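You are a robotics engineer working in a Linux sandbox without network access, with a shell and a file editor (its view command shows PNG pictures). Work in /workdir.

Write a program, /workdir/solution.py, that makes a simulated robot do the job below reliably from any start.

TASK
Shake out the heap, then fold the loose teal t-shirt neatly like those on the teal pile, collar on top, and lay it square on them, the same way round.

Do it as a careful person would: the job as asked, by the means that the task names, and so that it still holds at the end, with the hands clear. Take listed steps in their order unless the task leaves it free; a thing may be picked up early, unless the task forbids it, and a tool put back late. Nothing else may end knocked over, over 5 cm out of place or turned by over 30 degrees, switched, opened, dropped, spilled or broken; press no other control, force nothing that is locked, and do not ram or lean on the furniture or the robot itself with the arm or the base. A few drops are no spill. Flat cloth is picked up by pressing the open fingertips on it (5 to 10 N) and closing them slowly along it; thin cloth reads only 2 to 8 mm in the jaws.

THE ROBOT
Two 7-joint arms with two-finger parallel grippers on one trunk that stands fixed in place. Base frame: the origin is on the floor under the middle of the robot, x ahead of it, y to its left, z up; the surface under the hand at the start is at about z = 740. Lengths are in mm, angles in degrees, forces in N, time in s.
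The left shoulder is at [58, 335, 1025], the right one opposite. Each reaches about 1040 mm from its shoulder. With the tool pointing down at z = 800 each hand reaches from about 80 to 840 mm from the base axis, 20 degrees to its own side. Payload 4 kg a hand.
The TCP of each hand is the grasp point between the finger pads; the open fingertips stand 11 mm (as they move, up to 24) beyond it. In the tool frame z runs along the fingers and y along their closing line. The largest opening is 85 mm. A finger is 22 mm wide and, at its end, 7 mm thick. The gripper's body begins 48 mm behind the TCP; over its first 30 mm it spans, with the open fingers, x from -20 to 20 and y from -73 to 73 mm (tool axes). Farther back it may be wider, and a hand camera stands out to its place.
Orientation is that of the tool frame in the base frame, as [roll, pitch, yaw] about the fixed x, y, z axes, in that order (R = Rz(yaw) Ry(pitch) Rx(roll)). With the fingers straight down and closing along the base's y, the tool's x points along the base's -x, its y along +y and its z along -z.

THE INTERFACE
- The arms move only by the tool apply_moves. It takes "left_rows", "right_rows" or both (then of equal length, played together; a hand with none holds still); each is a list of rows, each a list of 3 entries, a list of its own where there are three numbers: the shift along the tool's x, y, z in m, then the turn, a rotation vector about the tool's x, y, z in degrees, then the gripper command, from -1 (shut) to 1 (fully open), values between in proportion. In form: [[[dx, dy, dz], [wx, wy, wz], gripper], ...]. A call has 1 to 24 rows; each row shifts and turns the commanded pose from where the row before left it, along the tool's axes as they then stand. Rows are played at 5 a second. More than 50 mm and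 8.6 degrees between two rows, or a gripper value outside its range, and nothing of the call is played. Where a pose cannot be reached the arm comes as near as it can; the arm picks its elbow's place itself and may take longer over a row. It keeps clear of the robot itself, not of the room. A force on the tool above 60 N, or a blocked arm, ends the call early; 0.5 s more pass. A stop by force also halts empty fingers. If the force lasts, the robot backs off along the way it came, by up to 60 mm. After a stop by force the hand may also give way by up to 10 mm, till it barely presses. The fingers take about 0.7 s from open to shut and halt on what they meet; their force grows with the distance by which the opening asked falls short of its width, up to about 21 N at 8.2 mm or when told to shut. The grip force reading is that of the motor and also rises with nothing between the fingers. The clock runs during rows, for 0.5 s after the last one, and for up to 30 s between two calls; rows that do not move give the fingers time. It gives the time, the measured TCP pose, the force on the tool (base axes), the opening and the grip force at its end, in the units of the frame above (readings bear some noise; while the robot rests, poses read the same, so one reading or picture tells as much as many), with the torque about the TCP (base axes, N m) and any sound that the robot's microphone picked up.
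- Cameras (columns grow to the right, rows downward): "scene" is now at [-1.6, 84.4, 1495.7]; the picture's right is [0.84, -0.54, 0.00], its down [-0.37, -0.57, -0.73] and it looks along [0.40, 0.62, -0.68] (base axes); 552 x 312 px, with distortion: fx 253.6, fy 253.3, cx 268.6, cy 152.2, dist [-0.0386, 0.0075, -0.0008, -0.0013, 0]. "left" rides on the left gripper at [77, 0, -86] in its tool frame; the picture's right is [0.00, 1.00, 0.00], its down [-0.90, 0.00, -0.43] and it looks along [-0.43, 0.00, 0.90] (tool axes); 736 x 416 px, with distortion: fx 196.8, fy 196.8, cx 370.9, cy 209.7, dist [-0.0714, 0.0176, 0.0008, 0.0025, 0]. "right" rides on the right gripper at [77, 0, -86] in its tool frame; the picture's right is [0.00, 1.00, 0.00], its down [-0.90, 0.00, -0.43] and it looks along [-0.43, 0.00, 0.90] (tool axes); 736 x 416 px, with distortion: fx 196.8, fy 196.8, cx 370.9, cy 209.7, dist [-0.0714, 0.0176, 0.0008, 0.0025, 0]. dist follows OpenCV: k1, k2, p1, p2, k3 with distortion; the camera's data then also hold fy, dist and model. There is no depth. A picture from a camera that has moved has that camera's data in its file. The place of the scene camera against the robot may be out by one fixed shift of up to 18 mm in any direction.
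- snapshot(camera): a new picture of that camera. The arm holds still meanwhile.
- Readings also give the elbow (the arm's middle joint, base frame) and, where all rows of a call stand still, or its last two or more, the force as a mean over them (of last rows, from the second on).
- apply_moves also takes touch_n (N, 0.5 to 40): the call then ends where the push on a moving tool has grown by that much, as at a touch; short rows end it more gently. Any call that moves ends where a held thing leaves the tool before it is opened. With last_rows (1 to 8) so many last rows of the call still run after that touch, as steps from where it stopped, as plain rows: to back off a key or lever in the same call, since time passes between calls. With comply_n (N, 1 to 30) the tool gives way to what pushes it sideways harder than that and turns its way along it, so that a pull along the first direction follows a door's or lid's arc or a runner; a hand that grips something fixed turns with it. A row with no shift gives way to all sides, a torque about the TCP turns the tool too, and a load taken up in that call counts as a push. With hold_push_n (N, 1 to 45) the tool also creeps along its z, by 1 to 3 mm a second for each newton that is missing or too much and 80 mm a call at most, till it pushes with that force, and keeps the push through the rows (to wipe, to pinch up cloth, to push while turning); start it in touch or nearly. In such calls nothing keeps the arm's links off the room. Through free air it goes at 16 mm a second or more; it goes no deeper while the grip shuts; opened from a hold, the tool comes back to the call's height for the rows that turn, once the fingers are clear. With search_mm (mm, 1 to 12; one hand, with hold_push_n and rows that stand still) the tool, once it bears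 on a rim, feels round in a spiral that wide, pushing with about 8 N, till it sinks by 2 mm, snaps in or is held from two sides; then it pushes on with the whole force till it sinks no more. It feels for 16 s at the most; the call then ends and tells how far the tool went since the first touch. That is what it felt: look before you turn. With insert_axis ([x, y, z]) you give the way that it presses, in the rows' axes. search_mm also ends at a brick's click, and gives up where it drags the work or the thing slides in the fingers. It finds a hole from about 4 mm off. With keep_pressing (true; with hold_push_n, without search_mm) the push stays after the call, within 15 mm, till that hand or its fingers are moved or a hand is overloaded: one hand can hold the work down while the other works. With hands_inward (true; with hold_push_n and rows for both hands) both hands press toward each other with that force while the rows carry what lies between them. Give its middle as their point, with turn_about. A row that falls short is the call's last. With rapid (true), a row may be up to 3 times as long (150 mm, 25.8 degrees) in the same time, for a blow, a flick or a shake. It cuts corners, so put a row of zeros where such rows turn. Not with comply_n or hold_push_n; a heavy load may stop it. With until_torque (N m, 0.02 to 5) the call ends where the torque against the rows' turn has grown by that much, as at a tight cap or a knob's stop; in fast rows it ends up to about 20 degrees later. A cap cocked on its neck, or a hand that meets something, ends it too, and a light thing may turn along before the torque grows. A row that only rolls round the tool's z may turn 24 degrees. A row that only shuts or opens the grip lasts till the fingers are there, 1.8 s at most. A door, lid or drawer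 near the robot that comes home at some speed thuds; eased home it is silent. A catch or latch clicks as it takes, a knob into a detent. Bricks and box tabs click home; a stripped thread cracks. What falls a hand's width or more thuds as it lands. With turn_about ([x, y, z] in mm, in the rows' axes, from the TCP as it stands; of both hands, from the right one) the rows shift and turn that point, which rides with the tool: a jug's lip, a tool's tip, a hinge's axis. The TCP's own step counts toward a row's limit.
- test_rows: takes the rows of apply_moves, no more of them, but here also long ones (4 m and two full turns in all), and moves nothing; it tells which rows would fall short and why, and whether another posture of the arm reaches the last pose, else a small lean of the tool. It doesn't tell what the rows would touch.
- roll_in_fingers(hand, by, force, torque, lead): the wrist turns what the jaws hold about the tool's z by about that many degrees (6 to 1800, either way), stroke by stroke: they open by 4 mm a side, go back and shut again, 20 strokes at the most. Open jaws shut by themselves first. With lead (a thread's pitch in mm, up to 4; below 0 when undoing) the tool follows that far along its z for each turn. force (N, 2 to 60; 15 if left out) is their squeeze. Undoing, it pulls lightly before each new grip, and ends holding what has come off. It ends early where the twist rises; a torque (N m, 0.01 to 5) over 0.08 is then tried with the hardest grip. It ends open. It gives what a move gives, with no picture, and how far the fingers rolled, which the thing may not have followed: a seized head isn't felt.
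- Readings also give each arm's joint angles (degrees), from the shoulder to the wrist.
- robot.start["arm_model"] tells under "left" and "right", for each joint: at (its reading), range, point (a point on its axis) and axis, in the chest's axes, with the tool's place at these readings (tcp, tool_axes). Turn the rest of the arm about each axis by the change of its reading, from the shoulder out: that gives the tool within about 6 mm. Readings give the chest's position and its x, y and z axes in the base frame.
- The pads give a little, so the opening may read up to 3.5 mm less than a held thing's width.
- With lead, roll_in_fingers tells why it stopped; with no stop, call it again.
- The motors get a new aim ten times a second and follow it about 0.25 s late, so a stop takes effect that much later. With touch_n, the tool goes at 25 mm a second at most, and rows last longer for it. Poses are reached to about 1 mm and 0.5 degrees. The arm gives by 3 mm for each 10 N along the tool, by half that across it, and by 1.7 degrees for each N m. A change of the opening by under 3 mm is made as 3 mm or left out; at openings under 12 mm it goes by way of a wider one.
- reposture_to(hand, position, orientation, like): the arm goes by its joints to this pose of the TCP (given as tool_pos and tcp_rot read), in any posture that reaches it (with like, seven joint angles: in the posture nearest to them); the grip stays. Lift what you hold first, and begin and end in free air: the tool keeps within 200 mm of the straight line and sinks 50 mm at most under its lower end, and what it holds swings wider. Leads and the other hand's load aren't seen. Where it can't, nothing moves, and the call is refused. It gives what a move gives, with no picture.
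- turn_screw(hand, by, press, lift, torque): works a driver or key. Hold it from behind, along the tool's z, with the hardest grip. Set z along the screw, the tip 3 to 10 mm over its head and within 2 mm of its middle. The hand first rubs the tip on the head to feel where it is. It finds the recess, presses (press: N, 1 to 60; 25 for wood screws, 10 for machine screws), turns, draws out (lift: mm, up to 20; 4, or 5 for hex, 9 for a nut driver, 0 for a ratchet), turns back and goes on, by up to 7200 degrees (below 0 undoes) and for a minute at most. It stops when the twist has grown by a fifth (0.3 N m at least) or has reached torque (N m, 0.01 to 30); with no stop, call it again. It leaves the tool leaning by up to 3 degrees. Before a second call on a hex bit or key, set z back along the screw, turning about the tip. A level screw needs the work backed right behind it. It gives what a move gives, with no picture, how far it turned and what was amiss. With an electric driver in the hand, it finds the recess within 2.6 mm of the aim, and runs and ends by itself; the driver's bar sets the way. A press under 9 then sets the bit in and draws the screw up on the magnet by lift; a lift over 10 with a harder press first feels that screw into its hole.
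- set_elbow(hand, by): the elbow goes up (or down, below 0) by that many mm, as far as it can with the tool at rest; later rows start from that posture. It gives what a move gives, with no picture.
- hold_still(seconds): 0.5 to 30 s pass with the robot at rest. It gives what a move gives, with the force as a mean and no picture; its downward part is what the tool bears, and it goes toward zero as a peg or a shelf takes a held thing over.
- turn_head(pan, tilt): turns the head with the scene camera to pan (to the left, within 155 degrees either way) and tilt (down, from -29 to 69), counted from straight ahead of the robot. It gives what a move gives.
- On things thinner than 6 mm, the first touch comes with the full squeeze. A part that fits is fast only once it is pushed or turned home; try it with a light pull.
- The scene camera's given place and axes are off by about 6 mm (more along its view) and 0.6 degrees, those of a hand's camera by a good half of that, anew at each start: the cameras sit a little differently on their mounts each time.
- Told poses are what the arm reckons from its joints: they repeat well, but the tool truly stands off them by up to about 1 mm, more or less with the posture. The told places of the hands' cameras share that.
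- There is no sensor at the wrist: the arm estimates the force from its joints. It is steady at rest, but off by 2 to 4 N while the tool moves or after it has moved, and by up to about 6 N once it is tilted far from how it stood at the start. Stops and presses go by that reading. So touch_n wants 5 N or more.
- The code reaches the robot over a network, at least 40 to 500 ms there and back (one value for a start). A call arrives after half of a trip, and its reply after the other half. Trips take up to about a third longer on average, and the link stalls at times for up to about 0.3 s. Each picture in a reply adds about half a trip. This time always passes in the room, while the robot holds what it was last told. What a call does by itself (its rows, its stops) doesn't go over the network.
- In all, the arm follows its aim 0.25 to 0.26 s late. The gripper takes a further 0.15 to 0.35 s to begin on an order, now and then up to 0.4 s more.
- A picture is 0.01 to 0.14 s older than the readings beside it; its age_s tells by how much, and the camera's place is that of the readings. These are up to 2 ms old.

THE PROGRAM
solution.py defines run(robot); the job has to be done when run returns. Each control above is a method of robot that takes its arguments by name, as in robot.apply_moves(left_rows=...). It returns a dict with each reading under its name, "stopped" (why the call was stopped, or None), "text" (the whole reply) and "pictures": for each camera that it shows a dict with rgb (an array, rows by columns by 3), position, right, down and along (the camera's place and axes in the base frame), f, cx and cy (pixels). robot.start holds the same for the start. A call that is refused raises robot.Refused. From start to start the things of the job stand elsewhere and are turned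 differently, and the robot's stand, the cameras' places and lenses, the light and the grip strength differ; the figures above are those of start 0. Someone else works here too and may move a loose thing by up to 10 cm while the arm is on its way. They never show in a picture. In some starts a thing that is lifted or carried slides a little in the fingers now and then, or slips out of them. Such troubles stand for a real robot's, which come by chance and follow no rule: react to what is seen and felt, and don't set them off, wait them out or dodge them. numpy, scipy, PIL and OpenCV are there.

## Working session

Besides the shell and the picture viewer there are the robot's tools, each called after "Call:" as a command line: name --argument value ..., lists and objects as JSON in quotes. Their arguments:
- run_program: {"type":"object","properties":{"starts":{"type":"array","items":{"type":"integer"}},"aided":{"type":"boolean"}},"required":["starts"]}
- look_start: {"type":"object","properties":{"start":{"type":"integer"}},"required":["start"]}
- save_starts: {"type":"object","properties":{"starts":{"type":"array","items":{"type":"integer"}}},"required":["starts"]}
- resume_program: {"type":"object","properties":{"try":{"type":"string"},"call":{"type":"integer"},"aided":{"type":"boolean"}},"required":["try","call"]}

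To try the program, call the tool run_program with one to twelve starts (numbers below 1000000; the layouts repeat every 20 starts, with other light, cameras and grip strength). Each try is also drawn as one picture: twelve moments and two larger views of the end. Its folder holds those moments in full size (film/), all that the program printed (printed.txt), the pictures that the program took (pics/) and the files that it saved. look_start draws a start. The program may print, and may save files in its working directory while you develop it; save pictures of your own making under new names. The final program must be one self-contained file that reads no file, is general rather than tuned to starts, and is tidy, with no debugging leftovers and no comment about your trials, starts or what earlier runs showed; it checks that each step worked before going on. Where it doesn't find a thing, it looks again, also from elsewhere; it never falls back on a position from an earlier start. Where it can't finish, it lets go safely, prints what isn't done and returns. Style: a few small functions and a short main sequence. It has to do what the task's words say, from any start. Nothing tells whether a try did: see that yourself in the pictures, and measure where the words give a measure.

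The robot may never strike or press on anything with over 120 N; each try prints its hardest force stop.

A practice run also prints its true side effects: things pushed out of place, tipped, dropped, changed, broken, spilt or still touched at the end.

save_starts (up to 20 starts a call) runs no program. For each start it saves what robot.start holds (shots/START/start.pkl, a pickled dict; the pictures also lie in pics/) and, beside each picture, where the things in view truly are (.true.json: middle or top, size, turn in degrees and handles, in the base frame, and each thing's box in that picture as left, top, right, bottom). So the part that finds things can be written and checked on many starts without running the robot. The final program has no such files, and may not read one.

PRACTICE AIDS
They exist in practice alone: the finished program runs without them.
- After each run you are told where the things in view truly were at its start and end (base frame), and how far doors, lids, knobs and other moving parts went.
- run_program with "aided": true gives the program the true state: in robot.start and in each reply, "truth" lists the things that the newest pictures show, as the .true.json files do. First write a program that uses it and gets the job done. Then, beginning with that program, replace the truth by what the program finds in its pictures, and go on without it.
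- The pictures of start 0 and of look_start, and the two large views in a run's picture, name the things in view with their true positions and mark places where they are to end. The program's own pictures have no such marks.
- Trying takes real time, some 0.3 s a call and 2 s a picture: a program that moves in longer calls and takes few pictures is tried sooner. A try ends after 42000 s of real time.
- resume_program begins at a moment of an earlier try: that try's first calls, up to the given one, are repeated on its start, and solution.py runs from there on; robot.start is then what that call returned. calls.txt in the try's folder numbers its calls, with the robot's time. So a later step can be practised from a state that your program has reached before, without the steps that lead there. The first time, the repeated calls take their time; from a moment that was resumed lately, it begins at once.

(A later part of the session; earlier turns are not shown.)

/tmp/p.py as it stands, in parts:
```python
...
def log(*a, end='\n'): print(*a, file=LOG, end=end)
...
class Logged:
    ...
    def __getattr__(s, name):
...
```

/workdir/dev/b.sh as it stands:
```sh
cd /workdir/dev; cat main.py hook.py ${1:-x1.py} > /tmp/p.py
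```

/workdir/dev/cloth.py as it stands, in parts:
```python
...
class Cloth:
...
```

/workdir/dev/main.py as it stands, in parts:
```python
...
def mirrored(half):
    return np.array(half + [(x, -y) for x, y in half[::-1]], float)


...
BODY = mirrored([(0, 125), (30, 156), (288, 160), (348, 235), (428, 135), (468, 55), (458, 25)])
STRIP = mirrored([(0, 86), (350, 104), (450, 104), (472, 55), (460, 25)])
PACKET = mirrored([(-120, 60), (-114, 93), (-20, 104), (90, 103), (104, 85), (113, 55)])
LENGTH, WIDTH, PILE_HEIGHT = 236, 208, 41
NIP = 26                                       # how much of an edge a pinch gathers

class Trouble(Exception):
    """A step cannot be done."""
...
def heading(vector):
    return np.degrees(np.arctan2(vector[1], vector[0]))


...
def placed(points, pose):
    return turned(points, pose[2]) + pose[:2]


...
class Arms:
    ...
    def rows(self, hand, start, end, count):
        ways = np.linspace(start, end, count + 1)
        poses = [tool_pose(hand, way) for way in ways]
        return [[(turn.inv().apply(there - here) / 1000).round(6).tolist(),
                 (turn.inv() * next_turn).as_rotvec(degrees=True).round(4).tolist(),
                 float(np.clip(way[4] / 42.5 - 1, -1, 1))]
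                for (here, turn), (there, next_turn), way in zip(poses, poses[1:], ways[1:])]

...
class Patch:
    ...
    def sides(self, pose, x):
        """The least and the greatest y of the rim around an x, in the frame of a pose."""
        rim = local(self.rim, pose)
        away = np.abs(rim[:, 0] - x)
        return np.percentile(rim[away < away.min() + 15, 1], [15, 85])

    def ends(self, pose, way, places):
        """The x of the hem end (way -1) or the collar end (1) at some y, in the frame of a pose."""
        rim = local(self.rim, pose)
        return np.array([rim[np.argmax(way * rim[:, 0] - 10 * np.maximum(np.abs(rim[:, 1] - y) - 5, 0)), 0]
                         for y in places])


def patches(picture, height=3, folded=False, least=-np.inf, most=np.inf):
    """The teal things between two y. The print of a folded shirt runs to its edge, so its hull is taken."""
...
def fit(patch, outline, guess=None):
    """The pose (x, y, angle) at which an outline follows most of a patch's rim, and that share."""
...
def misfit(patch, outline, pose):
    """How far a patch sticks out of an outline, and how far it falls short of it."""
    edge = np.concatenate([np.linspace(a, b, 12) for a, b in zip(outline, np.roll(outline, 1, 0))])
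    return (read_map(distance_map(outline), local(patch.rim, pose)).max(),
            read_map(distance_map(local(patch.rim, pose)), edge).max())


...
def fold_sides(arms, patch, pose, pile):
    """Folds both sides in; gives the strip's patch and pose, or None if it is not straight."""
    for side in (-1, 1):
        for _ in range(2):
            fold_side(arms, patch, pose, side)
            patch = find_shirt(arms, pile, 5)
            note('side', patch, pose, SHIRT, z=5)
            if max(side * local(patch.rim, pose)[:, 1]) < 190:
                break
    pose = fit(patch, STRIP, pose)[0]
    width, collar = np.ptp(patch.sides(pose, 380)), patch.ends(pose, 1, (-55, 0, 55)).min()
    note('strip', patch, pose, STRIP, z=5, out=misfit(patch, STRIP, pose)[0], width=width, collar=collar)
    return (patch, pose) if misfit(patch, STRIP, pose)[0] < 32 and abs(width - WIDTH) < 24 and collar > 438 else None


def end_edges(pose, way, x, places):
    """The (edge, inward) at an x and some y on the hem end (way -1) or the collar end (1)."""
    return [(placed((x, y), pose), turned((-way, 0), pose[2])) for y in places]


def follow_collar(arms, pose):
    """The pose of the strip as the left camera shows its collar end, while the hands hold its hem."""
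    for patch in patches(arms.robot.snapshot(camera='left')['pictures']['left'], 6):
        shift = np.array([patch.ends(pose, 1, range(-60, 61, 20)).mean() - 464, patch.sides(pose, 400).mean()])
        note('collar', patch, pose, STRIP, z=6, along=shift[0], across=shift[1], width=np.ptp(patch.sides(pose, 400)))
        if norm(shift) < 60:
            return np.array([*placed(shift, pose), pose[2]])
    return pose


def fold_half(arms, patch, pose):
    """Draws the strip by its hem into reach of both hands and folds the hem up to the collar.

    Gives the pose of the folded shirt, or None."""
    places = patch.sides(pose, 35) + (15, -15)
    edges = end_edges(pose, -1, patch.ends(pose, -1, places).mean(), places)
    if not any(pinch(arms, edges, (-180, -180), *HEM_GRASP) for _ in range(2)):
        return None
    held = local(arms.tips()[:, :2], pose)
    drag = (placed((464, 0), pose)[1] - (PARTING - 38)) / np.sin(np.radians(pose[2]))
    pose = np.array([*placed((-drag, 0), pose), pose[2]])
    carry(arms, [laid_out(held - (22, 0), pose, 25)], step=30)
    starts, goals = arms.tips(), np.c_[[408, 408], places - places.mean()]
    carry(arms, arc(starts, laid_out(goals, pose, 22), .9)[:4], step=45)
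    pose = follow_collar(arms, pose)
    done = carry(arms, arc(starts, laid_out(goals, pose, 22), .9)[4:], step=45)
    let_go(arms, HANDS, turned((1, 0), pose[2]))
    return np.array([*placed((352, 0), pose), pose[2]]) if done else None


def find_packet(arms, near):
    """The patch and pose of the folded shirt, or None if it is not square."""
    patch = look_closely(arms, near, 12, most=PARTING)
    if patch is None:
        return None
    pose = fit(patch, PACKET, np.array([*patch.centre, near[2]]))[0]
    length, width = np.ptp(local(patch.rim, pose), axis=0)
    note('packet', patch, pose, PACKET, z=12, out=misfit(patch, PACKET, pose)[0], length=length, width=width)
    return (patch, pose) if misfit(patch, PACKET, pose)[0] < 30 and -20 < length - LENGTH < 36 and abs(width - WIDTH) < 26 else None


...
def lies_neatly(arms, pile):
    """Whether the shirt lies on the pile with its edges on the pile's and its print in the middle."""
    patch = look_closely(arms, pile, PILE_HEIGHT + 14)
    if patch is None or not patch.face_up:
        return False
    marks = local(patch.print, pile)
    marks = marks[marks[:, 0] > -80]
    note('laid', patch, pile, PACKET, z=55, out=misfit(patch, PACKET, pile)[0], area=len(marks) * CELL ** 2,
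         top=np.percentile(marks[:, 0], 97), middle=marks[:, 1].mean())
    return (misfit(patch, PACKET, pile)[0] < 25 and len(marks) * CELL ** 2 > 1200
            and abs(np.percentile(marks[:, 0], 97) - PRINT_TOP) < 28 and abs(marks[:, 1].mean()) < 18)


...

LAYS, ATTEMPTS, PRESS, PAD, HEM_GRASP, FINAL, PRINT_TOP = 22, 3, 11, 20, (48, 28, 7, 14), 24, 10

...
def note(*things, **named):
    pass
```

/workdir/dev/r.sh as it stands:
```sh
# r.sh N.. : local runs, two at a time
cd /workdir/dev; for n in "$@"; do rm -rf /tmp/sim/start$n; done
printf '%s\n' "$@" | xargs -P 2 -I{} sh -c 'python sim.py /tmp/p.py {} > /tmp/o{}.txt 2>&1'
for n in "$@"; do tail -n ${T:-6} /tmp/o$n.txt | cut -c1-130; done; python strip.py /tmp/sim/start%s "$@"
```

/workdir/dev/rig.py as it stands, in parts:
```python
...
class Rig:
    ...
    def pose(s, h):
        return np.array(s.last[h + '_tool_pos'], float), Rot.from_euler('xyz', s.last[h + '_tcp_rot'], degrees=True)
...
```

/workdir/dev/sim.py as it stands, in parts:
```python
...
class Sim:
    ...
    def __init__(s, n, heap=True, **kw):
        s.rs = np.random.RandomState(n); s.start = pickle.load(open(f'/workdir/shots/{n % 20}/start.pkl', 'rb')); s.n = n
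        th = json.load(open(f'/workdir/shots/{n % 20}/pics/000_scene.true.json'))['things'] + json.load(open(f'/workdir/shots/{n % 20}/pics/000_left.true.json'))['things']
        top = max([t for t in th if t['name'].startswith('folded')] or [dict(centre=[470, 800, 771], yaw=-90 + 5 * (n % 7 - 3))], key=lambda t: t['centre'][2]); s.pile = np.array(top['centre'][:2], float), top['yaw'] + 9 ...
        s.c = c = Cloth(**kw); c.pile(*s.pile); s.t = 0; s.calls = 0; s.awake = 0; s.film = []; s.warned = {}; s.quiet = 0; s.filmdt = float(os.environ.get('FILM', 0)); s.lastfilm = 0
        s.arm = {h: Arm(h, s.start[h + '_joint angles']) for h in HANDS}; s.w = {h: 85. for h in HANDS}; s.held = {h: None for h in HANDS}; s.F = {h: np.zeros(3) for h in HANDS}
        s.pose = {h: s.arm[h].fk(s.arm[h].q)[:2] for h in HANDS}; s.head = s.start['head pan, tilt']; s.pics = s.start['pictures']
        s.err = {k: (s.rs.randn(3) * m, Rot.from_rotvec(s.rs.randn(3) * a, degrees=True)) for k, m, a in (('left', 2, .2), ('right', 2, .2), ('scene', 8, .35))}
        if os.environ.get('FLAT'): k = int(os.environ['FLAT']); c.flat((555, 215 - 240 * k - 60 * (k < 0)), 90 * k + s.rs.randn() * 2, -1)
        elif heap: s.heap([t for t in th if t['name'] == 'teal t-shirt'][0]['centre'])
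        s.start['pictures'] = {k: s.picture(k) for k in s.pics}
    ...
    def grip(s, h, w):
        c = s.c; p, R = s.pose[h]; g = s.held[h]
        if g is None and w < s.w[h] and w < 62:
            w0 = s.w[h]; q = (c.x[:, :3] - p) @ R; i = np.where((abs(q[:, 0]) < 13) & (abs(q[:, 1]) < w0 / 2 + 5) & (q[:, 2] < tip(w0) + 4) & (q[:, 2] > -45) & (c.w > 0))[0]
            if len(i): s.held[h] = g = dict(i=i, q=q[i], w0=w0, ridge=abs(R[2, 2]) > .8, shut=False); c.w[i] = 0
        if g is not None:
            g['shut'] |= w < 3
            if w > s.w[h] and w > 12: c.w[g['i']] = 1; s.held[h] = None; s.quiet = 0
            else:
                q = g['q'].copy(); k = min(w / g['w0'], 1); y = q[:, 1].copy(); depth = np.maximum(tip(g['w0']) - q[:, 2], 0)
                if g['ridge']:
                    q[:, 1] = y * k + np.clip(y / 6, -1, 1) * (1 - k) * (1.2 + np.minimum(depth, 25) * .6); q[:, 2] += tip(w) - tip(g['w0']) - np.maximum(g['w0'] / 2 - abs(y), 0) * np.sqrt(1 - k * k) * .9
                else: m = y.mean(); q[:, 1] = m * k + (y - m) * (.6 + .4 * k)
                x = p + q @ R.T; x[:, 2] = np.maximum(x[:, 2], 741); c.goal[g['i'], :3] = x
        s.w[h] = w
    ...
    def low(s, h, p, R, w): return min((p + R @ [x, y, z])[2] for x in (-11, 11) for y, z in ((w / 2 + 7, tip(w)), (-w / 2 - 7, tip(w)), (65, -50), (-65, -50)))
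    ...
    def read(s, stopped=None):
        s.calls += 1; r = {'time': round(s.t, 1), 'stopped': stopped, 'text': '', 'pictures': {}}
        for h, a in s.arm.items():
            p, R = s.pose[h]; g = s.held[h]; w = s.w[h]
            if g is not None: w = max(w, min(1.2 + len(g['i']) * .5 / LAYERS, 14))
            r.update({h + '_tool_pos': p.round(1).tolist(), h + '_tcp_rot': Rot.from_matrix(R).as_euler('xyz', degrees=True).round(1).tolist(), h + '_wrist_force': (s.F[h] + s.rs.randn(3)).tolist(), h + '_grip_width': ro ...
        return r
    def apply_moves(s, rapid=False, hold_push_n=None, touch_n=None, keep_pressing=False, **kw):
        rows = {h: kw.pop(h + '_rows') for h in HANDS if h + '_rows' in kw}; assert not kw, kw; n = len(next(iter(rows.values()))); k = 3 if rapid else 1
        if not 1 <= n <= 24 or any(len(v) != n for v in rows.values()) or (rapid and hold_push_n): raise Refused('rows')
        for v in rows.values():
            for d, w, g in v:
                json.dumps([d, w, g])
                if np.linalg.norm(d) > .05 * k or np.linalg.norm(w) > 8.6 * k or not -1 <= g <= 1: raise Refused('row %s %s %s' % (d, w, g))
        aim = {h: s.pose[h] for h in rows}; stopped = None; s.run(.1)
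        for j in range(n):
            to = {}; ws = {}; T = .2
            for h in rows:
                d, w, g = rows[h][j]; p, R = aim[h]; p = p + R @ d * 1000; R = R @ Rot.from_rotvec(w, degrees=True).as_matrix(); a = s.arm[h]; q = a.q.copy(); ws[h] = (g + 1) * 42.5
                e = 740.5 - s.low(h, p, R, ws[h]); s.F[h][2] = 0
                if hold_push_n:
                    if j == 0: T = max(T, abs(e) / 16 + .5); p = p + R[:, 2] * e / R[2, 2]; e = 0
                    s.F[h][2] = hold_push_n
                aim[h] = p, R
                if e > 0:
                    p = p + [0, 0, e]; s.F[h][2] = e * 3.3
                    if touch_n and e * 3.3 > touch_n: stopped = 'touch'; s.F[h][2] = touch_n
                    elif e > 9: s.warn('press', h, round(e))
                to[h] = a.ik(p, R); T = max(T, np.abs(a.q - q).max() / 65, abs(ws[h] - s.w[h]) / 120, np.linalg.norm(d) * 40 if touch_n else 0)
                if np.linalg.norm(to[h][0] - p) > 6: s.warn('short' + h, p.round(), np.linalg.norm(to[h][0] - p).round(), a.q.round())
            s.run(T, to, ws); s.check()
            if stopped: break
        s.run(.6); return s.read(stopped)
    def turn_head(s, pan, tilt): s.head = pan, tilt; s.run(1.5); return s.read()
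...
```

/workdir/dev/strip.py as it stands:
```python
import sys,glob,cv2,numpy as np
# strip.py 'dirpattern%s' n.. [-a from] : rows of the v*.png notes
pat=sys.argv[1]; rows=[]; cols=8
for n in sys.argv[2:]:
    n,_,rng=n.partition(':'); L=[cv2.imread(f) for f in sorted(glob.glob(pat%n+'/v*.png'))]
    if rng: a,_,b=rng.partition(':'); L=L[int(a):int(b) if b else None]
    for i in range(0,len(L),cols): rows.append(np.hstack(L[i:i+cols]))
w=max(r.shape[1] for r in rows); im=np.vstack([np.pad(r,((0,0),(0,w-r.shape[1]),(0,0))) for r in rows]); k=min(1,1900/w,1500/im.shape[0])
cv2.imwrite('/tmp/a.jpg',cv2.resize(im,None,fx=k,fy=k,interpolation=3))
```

```bash
cd /workdir/dev
cat > x1.py <<'E'


real_run = run
class Capped(Logged):
    def snapshot(s, **kw):
        r = Logged.__getattr__(s, 'snapshot')(**kw)
        if s.t > CAP and kw['camera'] == 'left' and SEEN.get('phase') == 'lay': raise Trouble('time cap')
        return r
CAP = 430
def run(robot):
    global PRESS, PAD, HEM_GRASP, FINAL, ATTEMPTS, lay_flat
    PRESS, PAD = [(9, 20), (14, 0), (9, 0), (14, 20)][START % 4]
    HEM_GRASP = [(48, 28, 7, 14), (56, 34, 12, 14), (44, 24, 14, 10)][START % 3]
    FINAL = [20, 28][START // 6 % 2]; ATTEMPTS = 2
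    log('VARIANT', PRESS, PAD, HEM_GRASP, FINAL)
    plain = lay_flat
    def lay_flat(*a):
        SEEN['phase'] = 'lay'
        if r.t > 300: raise Trouble('no time for another attempt')
        found = plain(*a); SEEN['phase'] = 'fold'; log('FLAT', SEEN['n']); return found
    r = SEEN['robot'] = Capped(robot); r.turn_head(pan=18, tilt=48)
    try: real_run(r)
    except Exception:
        import traceback; log(traceback.format_exc())
E
python - <<'E'
import re
s=open('sim.py').read()
s=s.replace("""        if g is None and w < s.w[h] and w < 62:
""","""        low = s.low(h, p, R, w) < 743 and w <= 21 and w == s.w[h] and g is None and getattr(s, 'flatrows', 0); d = s.drag.get(h)
        if d is not None and not low: c.w[d[0]] = 1; del s.drag[h]; s.quiet = 0
        elif d is not None: c.goal[d[0], :3] = d[1] + (p - d[2]) * (1, 1, 0); s.quiet = 0
        elif low:
            q = (c.x[:, :3] - p) @ R; i = np.where((abs(q[:, 0]) < 14) & (abs(q[:, 1]) < w / 2 + 11) & (q[:, 2] > -45) & (q[:, 2] < 60) & (c.w > 0))[0]
            s.drag[h] = i, c.x[i, :3].copy(), p.copy(); c.w[i] = 0; c.goal[i] = c.x[i]
        if g is None and w < s.w[h] and w < 62 and p[2] < 1400 and not s.drag:
""")
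s=s.replace("s.c = c = Cloth(**kw);","s.drag = {}; s.c = c = Cloth(**kw);")
s=s.replace("        aim = {h: s.pose[h] for h in rows}; stopped","        s.flatrows = all(len({r[2] for r in v}) == 1 for v in rows.values())\n        aim = {h: s.pose[h] for h in rows}; stopped")
open('sim.py','w').write(s)
s=open('main.py').read()
s=s.replace("(48, 28, 7, 14), 24, 10","(48, 28, 7, 14), 24, -12").replace("abs(marks[:, 1].mean()) < 18","abs(marks[:, 1].mean() - 4) < 22")
open('main.py','w').write(s)
E
sh b.sh; time LAYERS=1 T=8 sh r.sh 24 25
```

```text
  !! singularright t 117 call 56 [ 62.  56.  -3.  74. -10.   5.  14.]
  !! singularright t 140 call 69 [64. 47.  2. 85. -3.  8.  2.]
  !! singularright t 187 call 93 [ 69.  56.  11.  82.  -0.  12. -16.]
  !! trunk t 359 call 180 left [  89.   46. 1334.]
  !! singularleft t 362 call 182 [  90.   47.   29.  117.   52.   11. -120.]
  !! singularright t 414 call 207 [ 51.  39.  13. 115. -11.  10. -33.]
Not done: the shirt does not lie neatly on the pile
== start 24 sim 433 awake 232 real 80
  !! trunk t 119 call 58 left [  93.   57. 1343.]
  !! singularleft t 120 call 59 [  88.   46.   26.  118.   67.   11. -130.]
  !! singularright t 198 call 96 [ 50.  36.  13. 116. -22.  10. -26.]
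  !! singularright t 329 call 161 [59. 49. -3. 81. -8. 10. 13.]
Not done: the shirt does not lie neatly on the pile
== start 25 sim 373 awake 196 real 69
real	1m21.479s
user	2m28.798s
sys	0m0.774s
```

```bash
cd /workdir/dev; for n in 24 25; do grep -E '^##|FLAT|Trace|Error' /tmp/sim/start$n/log.txt | grep -v release | cut -c1-150 | head -60; echo; done
```

```text
## pile 475 870 -14  z=33.00 error=39.97
## lay 198 364 0  score=0.25 out=16.79 short=240.07 yoke=168.30 area=54225.00 up=0.00
## hold heap  [] score=0.33
## lay 513 -19 127  score=0.26 out=24.00 short=276.79 yoke=276.79 area=60531.25 up=0.00
## hold tip  ['615 130'] score=0.37
## lay 392 -99 37  score=0.31 out=32.00 short=240.00 yoke=240.00 area=62450.00 up=0.00
## hold ends  ['332 -25', '775 210'] score=0.33
## lay 476 380 -117  score=0.57 out=18.00 short=216.11 yoke=216.11 area=109800.00 up=0.00
## hold hem  ['362 441', '618 309'] score=0.57 shrink=1.00 cost=101.73
## lay 311 198 -3  score=0.78 out=4.39 short=29.59 yoke=29.59 area=165143.75 up=1.00
## hold side 1  ['685 -42', '321 24'] score=0.78 shrink=1.00 cost=6.35
## lay 528 -2 90  score=0.79 out=4.39 short=22.40 yoke=22.40 area=165843.75 up=0.00
## hold smooth  ['643 415', '413 415', '650 490', '406 490'] way=1.00 press=9.00 pad=20.00
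## lay 527 72 90  score=0.80 out=5.60 short=25.97 yoke=25.97 area=165931.25 up=0.00
## hold smooth  ['662 98', '392 98', '670 -13', '384 -12'] way=-1.00 press=9.00 pad=20.00
## lay 529 -40 90  score=0.79 out=4.39 short=24.77 yoke=24.77 area=165018.75 up=0.00
## hold smooth  ['644 378', '414 378', '651 488', '407 488'] way=1.00 press=9.00 pad=20.00
## lay 527 72 90  score=0.79 out=4.00 short=25.97 yoke=25.97 area=165712.50 up=0.00
## hold side 1  ['305 452', '360 89'] score=0.79 shrink=1.00 cost=12.11
## lay 531 -13 89  score=0.78 out=2.80 short=25.59 yoke=25.59 area=165350.00 up=0.00
## hold smooth  ['667 10', '397 15', '673 -85', '387 -80'] way=-1.00 press=9.00 pad=20.00
## lay 530 -108 89  score=0.74 out=2.80 short=28.00 yoke=28.00 area=163612.50 up=0.00
## hold smooth  ['652 307', '422 305', '661 417', '417 415'] way=1.00 press=9.00 pad=20.00
## lay 533 1 90  score=0.78 out=4.39 short=28.36 yoke=28.36 area=165200.00 up=0.00
FLAT 13
## side 533 1 90  z=5.00
## side 533 1 90  z=5.00
## strip 535 -5 88  z=5.00 out=12.00 width=215.32 collar=448.09
## collar 523 -294 88  z=6.00 along=-29.32 across=7.61 width=145.39
## packet 492 33 93  z=12.00 out=37.58 length=243.21 width=252.28
## lay 632 -23 -173  score=0.35 out=18.00 short=235.51 yoke=235.51 area=55100.00 up=0.00
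## hold heap  [] score=0.42
## lay 556 53 132  score=0.24 out=38.00 short=278.96 yoke=278.96 area=63100.00 up=0.00
## hold tip  ['530 342'] score=0.35
## lay 285 383 -45  score=0.30 out=31.96 short=258.93 yoke=48.00 area=79443.75 up=0.00
## hold corner  ['550 358', '312 -42'] score=0.30
## lay 398 442 -98  score=0.31 out=23.58 short=229.97 yoke=229.97 area=87993.75 up=1.00
## hold corner  ['595 102', '442 445'] score=0.31
## lay 321 396 -52  score=0.42 out=20.00 short=110.66 yoke=23.97 area=136062.50 up=1.00
## hold top  ['725 202', '435 -8'] score=0.42 shrink=1.00 cost=4.01
## lay 718 204 -177  score=0.68 out=4.00 short=89.15 yoke=89.15 area=148425.00 up=0.00
## hold side 1  ['375 -75', '711 34'] score=0.68 shrink=1.00 cost=74.91
## lay 522 -22 81  score=0.89 out=4.00 short=2.80 yoke=2.00 area=171756.25 up=0.00
FLAT 25
## side 522 -22 81  z=5.00
## side 522 -22 81  z=5.00
## strip 527 -33 84  z=5.00 out=12.00 width=222.88 collar=460.40
## collar 499 -291 84  z=6.00 along=-25.80 across=-2.26 width=179.69
## packet 530 34 86  z=12.00 out=29.97 length=248.92 width=238.61

## pile 472 717 24  z=33.00 error=27.18
## lay 423 301 25  score=0.21 out=18.00 short=278.88 yoke=278.88 area=36987.50 up=0.00
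## hold heap  [] score=0.31
## lay 611 181 -166  score=0.38 out=6.00 short=223.48 yoke=223.48 area=74781.25 up=0.00
## hold tip  ['578 262'] score=0.45
## lay 770 -99 134  score=0.38 out=22.00 short=265.63 yoke=26.36 area=82175.00 up=1.00
## hold ends  ['340 -38', '712 342'] score=0.42
## lay 511 345 -140  score=0.34 out=10.00 short=221.37 yoke=221.37 area=85631.25 up=1.00
## hold corner  ['598 240', '395 -88'] score=0.42
## lay 492 421 -78  score=0.85 out=4.00 short=25.20 yoke=2.00 area=168100.00 up=0.00
## hold top  ['770 75', '378 -10'] score=0.85 shrink=1.00 cost=7.94
## lay 721 200 -180  score=0.65 out=4.00 short=91.54 yoke=91.54 area=146118.75 up=1.00
## hold side -1  ['368 -68', '696 47'] score=0.65 shrink=1.00 cost=78.96
## lay 508 -42 79  score=0.88 out=4.00 short=2.80 yoke=2.00 area=171312.50 up=1.00
## hold side 1  ['835 255', '678 -59'] score=0.88 shrink=1.00 cost=65.53
## lay 532 -14 85  score=0.85 out=2.80 short=4.39 yoke=-2.00 area=170162.50 up=0.00
FLAT 9
## side 532 -14 85  z=5.00
## side 532 -14 85  z=5.00
## strip 529 -24 85  z=5.00 out=22.00 width=226.28 collar=460.35
## collar 505 -292 85  z=6.00 along=-34.25 across=-3.69 width=194.12
## packet 516 25 86  z=12.00 out=43.97 length=250.29 width=246.55
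## lay 652 57 173  score=0.42 out=14.00 short=233.94 yoke=233.94 area=56812.50 up=0.00
## hold heap  [] score=0.44
## lay 330 448 -81  score=0.33 out=30.00 short=271.08 yoke=189.45 area=58037.50 up=0.00
## hold tip  ['482 315'] score=0.34
## lay 406 394 -64  score=0.48 out=10.00 short=188.93 yoke=65.91 area=103993.75 up=1.00
## hold top  ['745 190', '405 -55'] score=0.48 shrink=1.00 cost=3.93
## lay 680 266 -167  score=0.53 out=42.00 short=128.63 yoke=128.63 area=131950.00 up=0.00
## hold hem  ['621 401', '699 126'] score=0.53 shrink=1.00 cost=41.91
## lay 290 191 2  score=0.68 out=4.39 short=56.76 yoke=24.77 area=151762.50 up=1.00
## hold side 1  ['680 -20', '359 21'] score=0.80 shrink=0.90 cost=3.96
## lay 513 -34 88  score=0.69 out=5.60 short=40.75 yoke=8.79 area=160937.50 up=0.00
## hold smooth  ['647 382', '417 390', '658 482', '414 490'] way=1.00 press=14.00 pad=0.00
## lay 518 68 88  score=0.88 out=4.00 short=5.60 yoke=-2.00 area=171118.75 up=0.00
FLAT 21
## side 518 68 88  z=5.00
## side 518 68 88  z=5.00
## strip 508 60 88  z=5.00 out=30.00 width=237.80 collar=458.26
```

View /tmp/a.jpg

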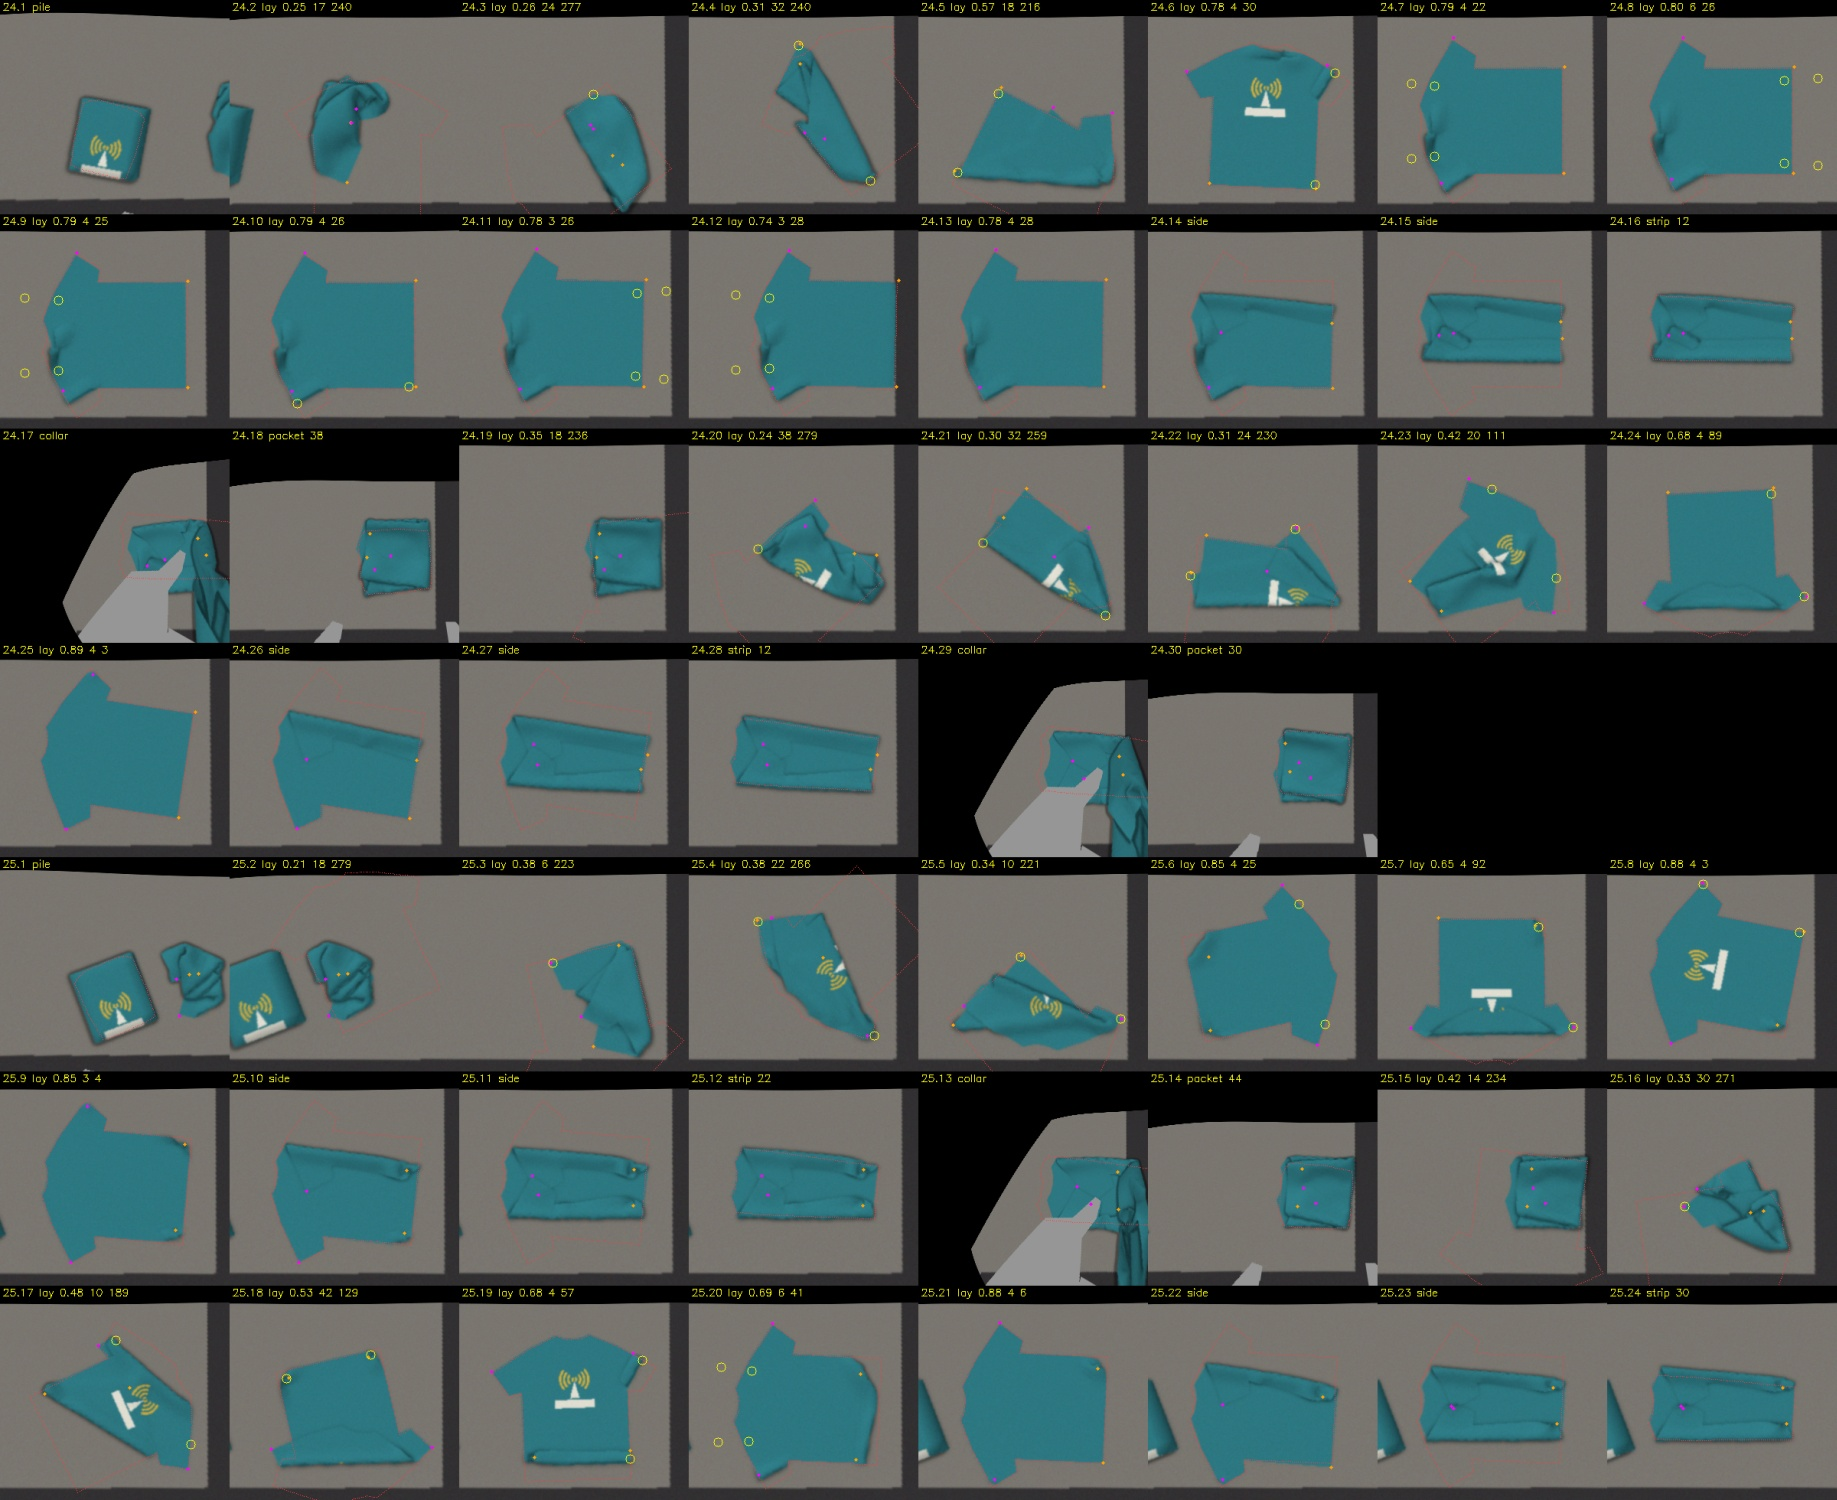

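```bash
cd /workdir/dev; python - <<'E'
s=open('main.py').read()
s=s.replace("""as the left camera shows its collar end, while the hands hold its hem.\"\"\"
    for patch in patches(arms.robot.snapshot(camera='left')['pictures']['left'], 6):""","""as the right camera shows its collar end, while the hands hold its hem.\"\"\"
    for patch in patches(arms.robot.snapshot(camera='right')['pictures']['right'], 6):""")
open('main.py','w').write(s)
E
sh b.sh; FLAT=1 LAYERS=1 T=5 sh r.sh 26 27; for n in 26 27; do grep -E '^##|FLAT|Trace|Error' /tmp/sim/start$n/log.txt | grep -v release | cut -c1-150 | head -14; echo; done; python strip.py /tmp/sim/start%s 26:1:12 27:1:12
```

```text
Not done: the shirt does not lie neatly on the pile
== start 26 sim 126 awake 54 real 17
  !! singularright t 146 call 76 [ 52.  41.  14. 113. -17.  11. -28.]
Not done: the shirt does not lie neatly on the pile
== start 27 sim 164 awake 78 real 26
## pile 485 755 23  z=33.00 error=23.58
## lay 554 -22 91  score=0.88 out=2.80 short=4.00 yoke=2.80 area=171112.50 up=0.00
FLAT 2
## side 554 -22 91  z=5.00
## side 554 -22 91  z=5.00
## strip 584 -28 95  z=5.00 out=30.00 width=232.85 collar=457.12
## lay 498 -27 92  score=0.44 out=20.38 short=174.79 yoke=174.79 area=103931.25 up=0.00
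## hold corner  ['655 415', '670 -28'] score=0.44
## lay 433 -34 88  score=0.62 out=4.00 short=118.00 yoke=118.00 area=141000.00 up=1.00
## hold side 1  ['710 315', '605 -24'] score=0.62 shrink=1.00 cost=9.93
## lay 521 -25 82  score=0.87 out=4.00 short=2.80 yoke=2.00 area=170800.00 up=0.00
FLAT 8
## side 521 -25 82  z=5.00
## side 521 -25 82  z=5.00

## pile 511 739 32  z=33.00 error=22.79
## lay 553 -25 90  score=0.87 out=2.80 short=4.00 yoke=2.00 area=171037.50 up=0.00
FLAT 2
## side 553 -25 90  z=5.00
## side 553 -25 90  z=5.00
## strip 552 -30 90  z=5.00 out=38.39 width=217.47 collar=457.48
## lay 634 -24 92  score=0.40 out=25.59 short=192.00 yoke=192.00 area=100868.75 up=0.00
## hold corner  ['460 -25', '502 440'] score=0.40
## lay 433 -39 93  score=0.63 out=6.00 short=166.00 yoke=166.00 area=123000.00 up=0.00
## hold side -1  ['682 330', '604 -14'] score=0.63 shrink=1.00 cost=9.54
## lay 519 -25 82  score=0.87 out=4.00 short=2.80 yoke=2.00 area=170962.50 up=1.00
## hold side 1  ['825 280', '690 -34'] score=0.87 shrink=1.00 cost=59.81
## lay 532 -11 85  score=0.86 out=4.00 short=4.00 yoke=2.00 area=170668.75 up=0.00
FLAT 9
```

View /tmp/a.jpg

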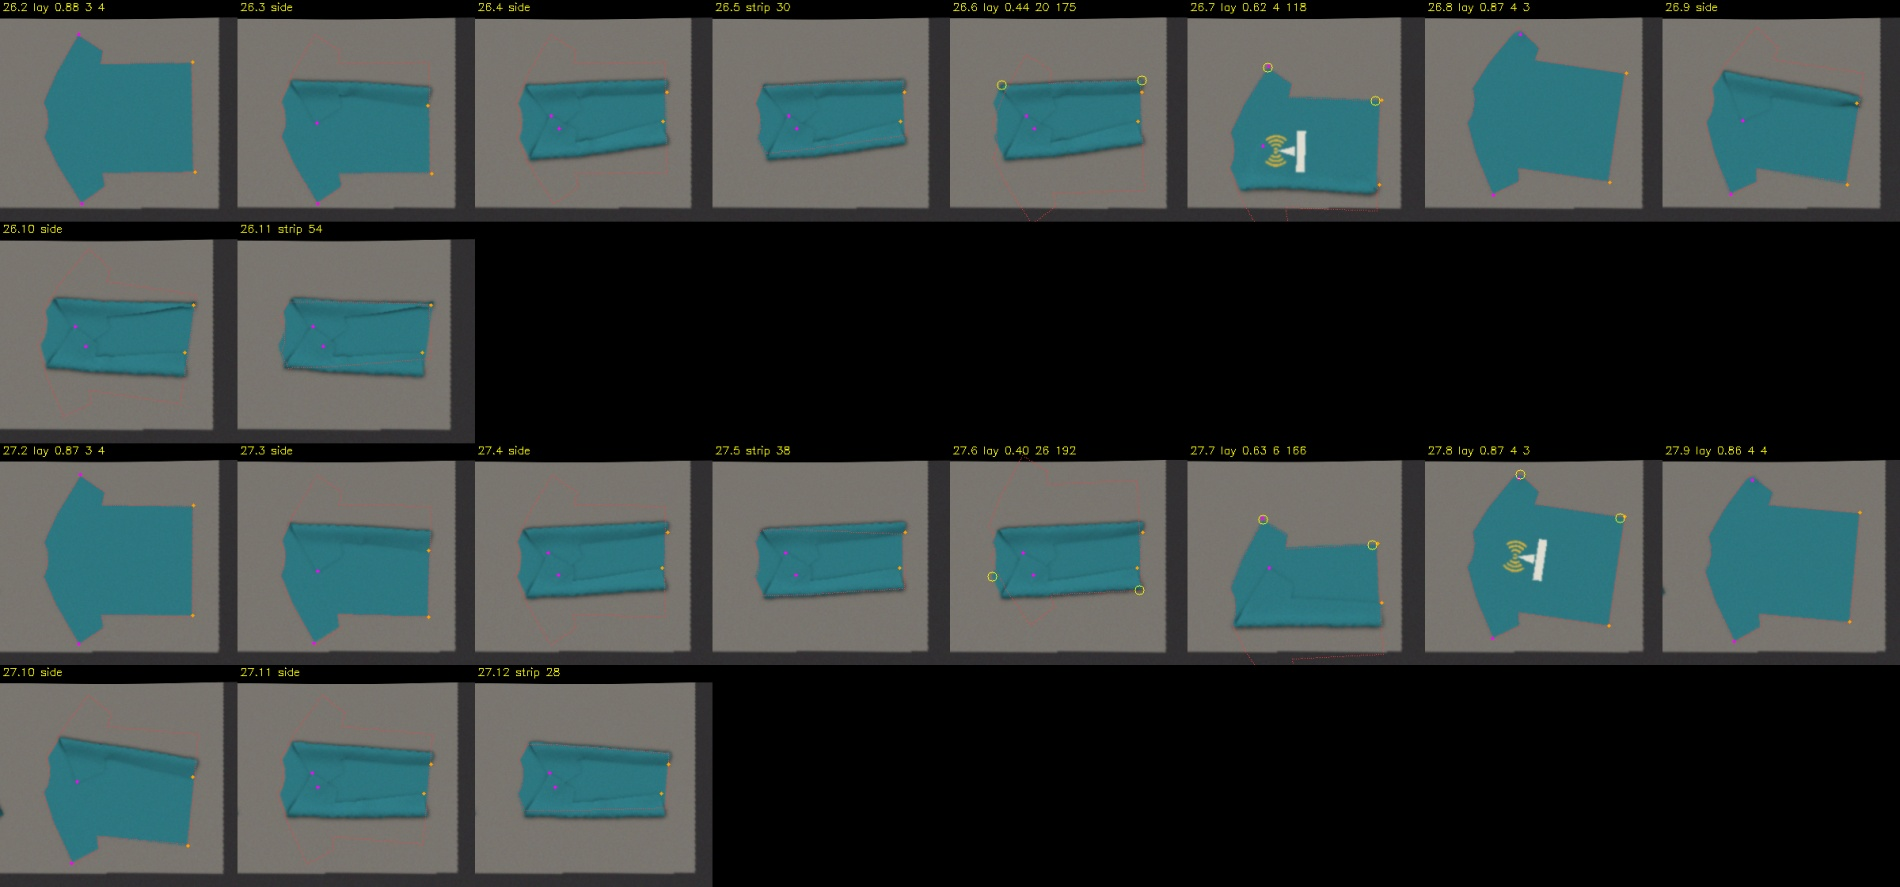

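```bash
cd /workdir/dev; python - <<'E'
s=open('main.py').read()
s=s.replace("STRIP = mirrored([(0, 86), (350, 104), (450, 104), (472, 55), (460, 25)])","STRIP = mirrored([(0, 100), (450, 104), (472, 55), (460, 25)])")
old=s[s.index("    pose = fit(patch, STRIP, pose)[0]\n"):s.index("def end_edges")]
new='''    hem, chest = (placed((x, patch.sides(pose, x).mean()), pose) for x in (60, 380))
    pose = np.array([*hem, heading(chest - hem)])
    pose[:2] = placed((collar_end(patch, pose) - COLLAR, 0), pose)
    out, width = misfit(patch, STRIP, pose)[0], np.ptp(patch.sides(pose, 380))
    note('strip', patch, pose, STRIP, z=5, out=out, width=width, hemwidth=np.ptp(patch.sides(pose, 60)), hem=patch.ends(pose, -1, (-50, 0, 50)).mean())
    return (patch, pose) if out < 28 + SLACK and abs(width - WIDTH) < 24 + SLACK else None


def collar_end(patch, pose):
    return np.median(patch.ends(pose, 1, range(-60, 61, 10)))


'''
s=s.replace(old,new)
s=s.replace("LENGTH, WIDTH, PILE_HEIGHT = 236, 208, 41","LENGTH, WIDTH, PILE_HEIGHT = 236, 208, 41\nCOLLAR = 464                                   # mean x of the collar end")
s=s.replace("patch.ends(pose, 1, range(-60, 61, 20)).mean() - 464","collar_end(patch, pose) - COLLAR").replace("placed((464, 0), pose)","placed((COLLAR, 0), pose)")
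s=s.replace("misfit(patch, PACKET, pose)[0] < 30 and -20 < length - LENGTH < 36 and abs(width - WIDTH) < 26","misfit(patch, PACKET, pose)[0] < 30 + SLACK and abs(length - LENGTH - 8) < 28 + SLACK and abs(width - WIDTH) < 26 + SLACK")
s=s.replace("LAYS, ATTEMPTS,","SLACK = 25\nLAYS, ATTEMPTS,")
open('main.py','w').write(s)
E
sh b.sh; FLAT=1 LAYERS=1 T=5 sh r.sh 26 27; for n in 26 27; do grep -E '^##|FLAT|Trace|Error' /tmp/sim/start$n/log.txt | grep -v release | cut -c1-150 | head -14; echo; done; python strip.py /tmp/sim/start%s 26:4:12 27:4:12
```

```text
  !! singularright t 47 call 24 [ 33.  36.   2. 115. -37.  10.   9.]
  !! shelf t 287 call 152 right [ 702. -196. 1214.]
  !! shelf t 388 call 202 right [ 704. -193. 1210.]
Not done: time cap
== start 26 sim 436 awake 205 real 71
  !! singularright t 45 call 25 [ 47.  40.  13. 113. -21.  12. -18.]
  !! trunk t 196 call 106 left [ 160.   33. 1129.]
Not done: time cap
== start 27 sim 455 awake 238 real 85
## pile 485 755 23  z=33.00 error=23.58
## lay 554 -22 91  score=0.88 out=2.80 short=4.00 yoke=2.80 area=171112.50 up=0.00
FLAT 2
## side 554 -22 91  z=5.00
## side 554 -22 91  z=5.00
## strip 571 -31 95  z=5.00 out=18.00 width=232.73 hemwidth=209.22 hem=5.34
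## collar 592 -292 95  z=6.00 along=-24.81 across=13.70 width=233.52
## packet 537 29 96  z=12.00 out=49.58 length=249.39 width=249.74
## pile 481 764 21  z=33.00 error=17.60
## pile 509 354 -13  z=33.00 error=16.39
## packet 537 29 95  z=12.00 out=51.18 length=248.30 width=253.04
## laid 509 354 -13  z=55.00 out=75.18 area=6.25 top=-79.47 middle=-154.96
## lay 706 220 -134  score=0.24 out=14.00 short=272.02 yoke=272.02 area=45693.75 up=0.00
## hold heap  [] score=0.36

## pile 511 739 32  z=33.00 error=22.79
## lay 553 -25 90  score=0.87 out=2.80 short=4.00 yoke=2.00 area=171037.50 up=0.00
FLAT 2
## side 553 -25 90  z=5.00
## side 553 -25 90  z=5.00
## strip 568 -33 93  z=5.00 out=10.00 width=217.49 hemwidth=213.60 hem=5.77
## collar 582 -293 93  z=6.00 along=-25.78 across=20.91 width=215.37
## packet 553 35 97  z=12.00 out=43.18 length=253.69 width=245.13
## pile 508 745 29  z=33.00 error=17.58
## pile 590 352 -7  z=33.00 error=16.39
## packet 553 35 97  z=12.00 out=41.58 length=252.18 width=242.65
## lay 303 410 -51  score=0.35 out=28.36 short=277.94 yoke=20.39 area=71337.50 up=0.00
## hold tip  ['722 262'] score=0.44
## lay 464 -106 60  score=0.26 out=31.96 short=212.90 yoke=121.04 area=83593.75 up=0.00
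```

View /tmp/a.jpg

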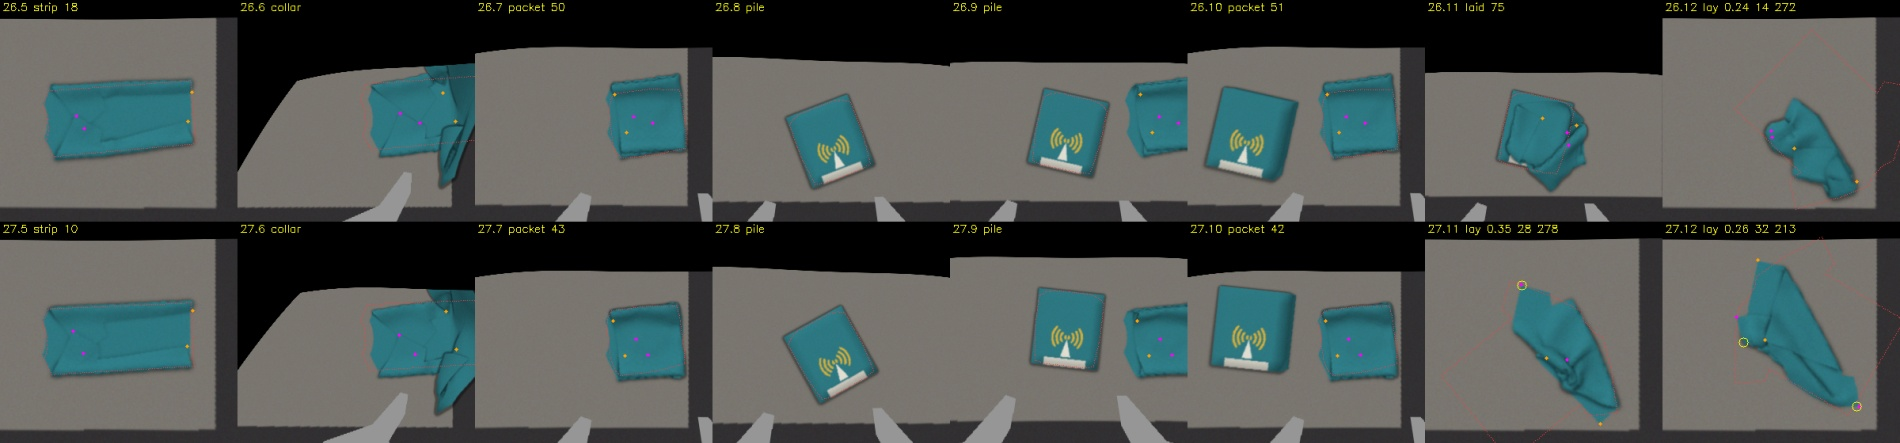

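```bash
cd /workdir/dev; grep -n "def fold_half" -A22 main_r012.py | cut -c1-170; for n in 12 13 14 15 17 19 20 21 22 23; do echo "-- $n"; awk '/## strip/{f=1} f&&/## release|truth/{print; c++} c>=2{exit}' ../runs/012_start$n/log.txt | cut -c1-210; done
```

```text
611:def fold_half(arms, patch, pose):
612-    """Draws the strip by its hem into reach of both hands and folds the hem up to the collar.
613-
614-    Gives the pose of the folded shirt, or None."""
615-    places = patch.sides(pose, 35) + (15, -15)
616-    if not pinch(arms, end_edges(patch, pose, -1, places), (-180, -180), 48, NIP + 4, 4, 11):
617-        return None
618-    held = local(arms.tips()[:, :2], pose)
619-    drag = (placed((472, 0), pose)[1] - 175) / np.sin(np.radians(pose[2]))
620-    pose = np.array([*placed((-drag, 0), pose), pose[2]])
621-    carry(arms, [laid_out(held, pose, 25)], step=30)
622-    goals = np.c_[[450 - NIP] * 2, places - places.mean()]
623-    swing(arms, laid_out(goals, pose, 22 + LIFT), .9)
624-    return np.array([*placed((352, 0), pose), pose[2]])
625-
626-
627-def slide_pile(arms, pose, goal):
628-    """Pushes the pile sideways with the open left hand, on a smooth curve from one pose to another."""
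629-    side = np.sign(local(pose[:2], goal)[1])
630-    span = norm(goal[:2] - pose[:2])
631-    ends = [turned((0, -side * span), end[2]) for end in (pose, goal)]
632-    curve = CubicHermiteSpline([0, 1], [pose[:2], goal[:2]], ends)
633-
-- 12
## release  ['622 116', '492 118', '4 100'] sweep=52.00 rise=0.00 opening=48.00 h=22.00 nip=36.00
c110 snap truth ['556 143 751', '529 135 752', '576 89 756', '566 91 746'] neck 566 183 742 open 0.28 top 782.0 
-- 13
## release  ['592 107', '477 129', '22 97'] sweep=52.00 rise=14.00 opening=48.00 h=22.00 nip=36.00
c100 snap truth ['586 136 755', '546 134 754', '567 69 750', '517 97 748'] neck 554 172 742 open 0.27 top 786.0 
-- 14
## release  ['599 102', '457 136', '23 97'] sweep=14.00 rise=0.00 opening=48.00 h=35.18 nip=36.00
c99 snap truth ['561 180 746', '492 198 746', '554 59 759', '499 83 757'] neck 560 165 742 open 0.26 top 785.0 
-- 15
## release  ['600 97', '454 142', '29 96'] sweep=55.00 rise=0.00 opening=20.00 h=22.00 nip=36.00
c154 snap truth ['594 137 749', '463 157 753', '502 79 751', '482 28 765'] neck 502 157 741 open 0.25 top 783.0 
-- 17
## release  ['610 104', '458 132', '18 98'] sweep=14.00 rise=0.00 opening=48.00 h=22.00 nip=36.00
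c102 snap truth ['563 136 751', '527 165 744', '553 98 755', '529 76 758'] neck 533 185 742 open 0.29 top 785.0 
-- 19
## release  ['659 119', '507 135', '10 99'] sweep=52.00 rise=14.00 opening=48.00 h=22.00 nip=26.00
c113 snap truth ['661 135 754', '557 159 746', '601 92 767', '566 43 756'] neck 573 182 744 open 0.27 top 783.0 
-- 20
## release  ['619 126', '462 129', '1 100'] sweep=14.00 rise=0.00 opening=48.00 h=34.73 nip=26.00
c150 snap truth ['592 156 754', '494 162 748', '540 104 764', '550 93 747'] neck 538 186 742 open 0.28 top 788.0 
-- 21
## release  ['635 122', '482 132', '6 100'] sweep=55.00 rise=0.00 opening=20.00 h=22.00 nip=26.00
c145 snap truth ['601 142 758', '532 145 754', '566 118 762', '624 61 756'] neck 569 188 742 open 0.27 top 786.0 
-- 22
## release  ['612 120', '501 134', '16 99'] sweep=52.00 rise=0.00 opening=48.00 h=31.47 nip=26.00
c82 snap truth ['606 162 772', '543 137 746', '566 96 762', '509 97 745'] neck 542 189 742 open 0.28 top 788.0 
-- 23
## release  ['624 122', '472 132', '5 100'] sweep=14.00 rise=0.00 opening=48.00 h=22.00 nip=26.00
c162 snap truth ['584 157 754', '518 169 744', '565 98 759', '504 52 750'] neck 527 181 742 open 0.27 top 778.0 
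```

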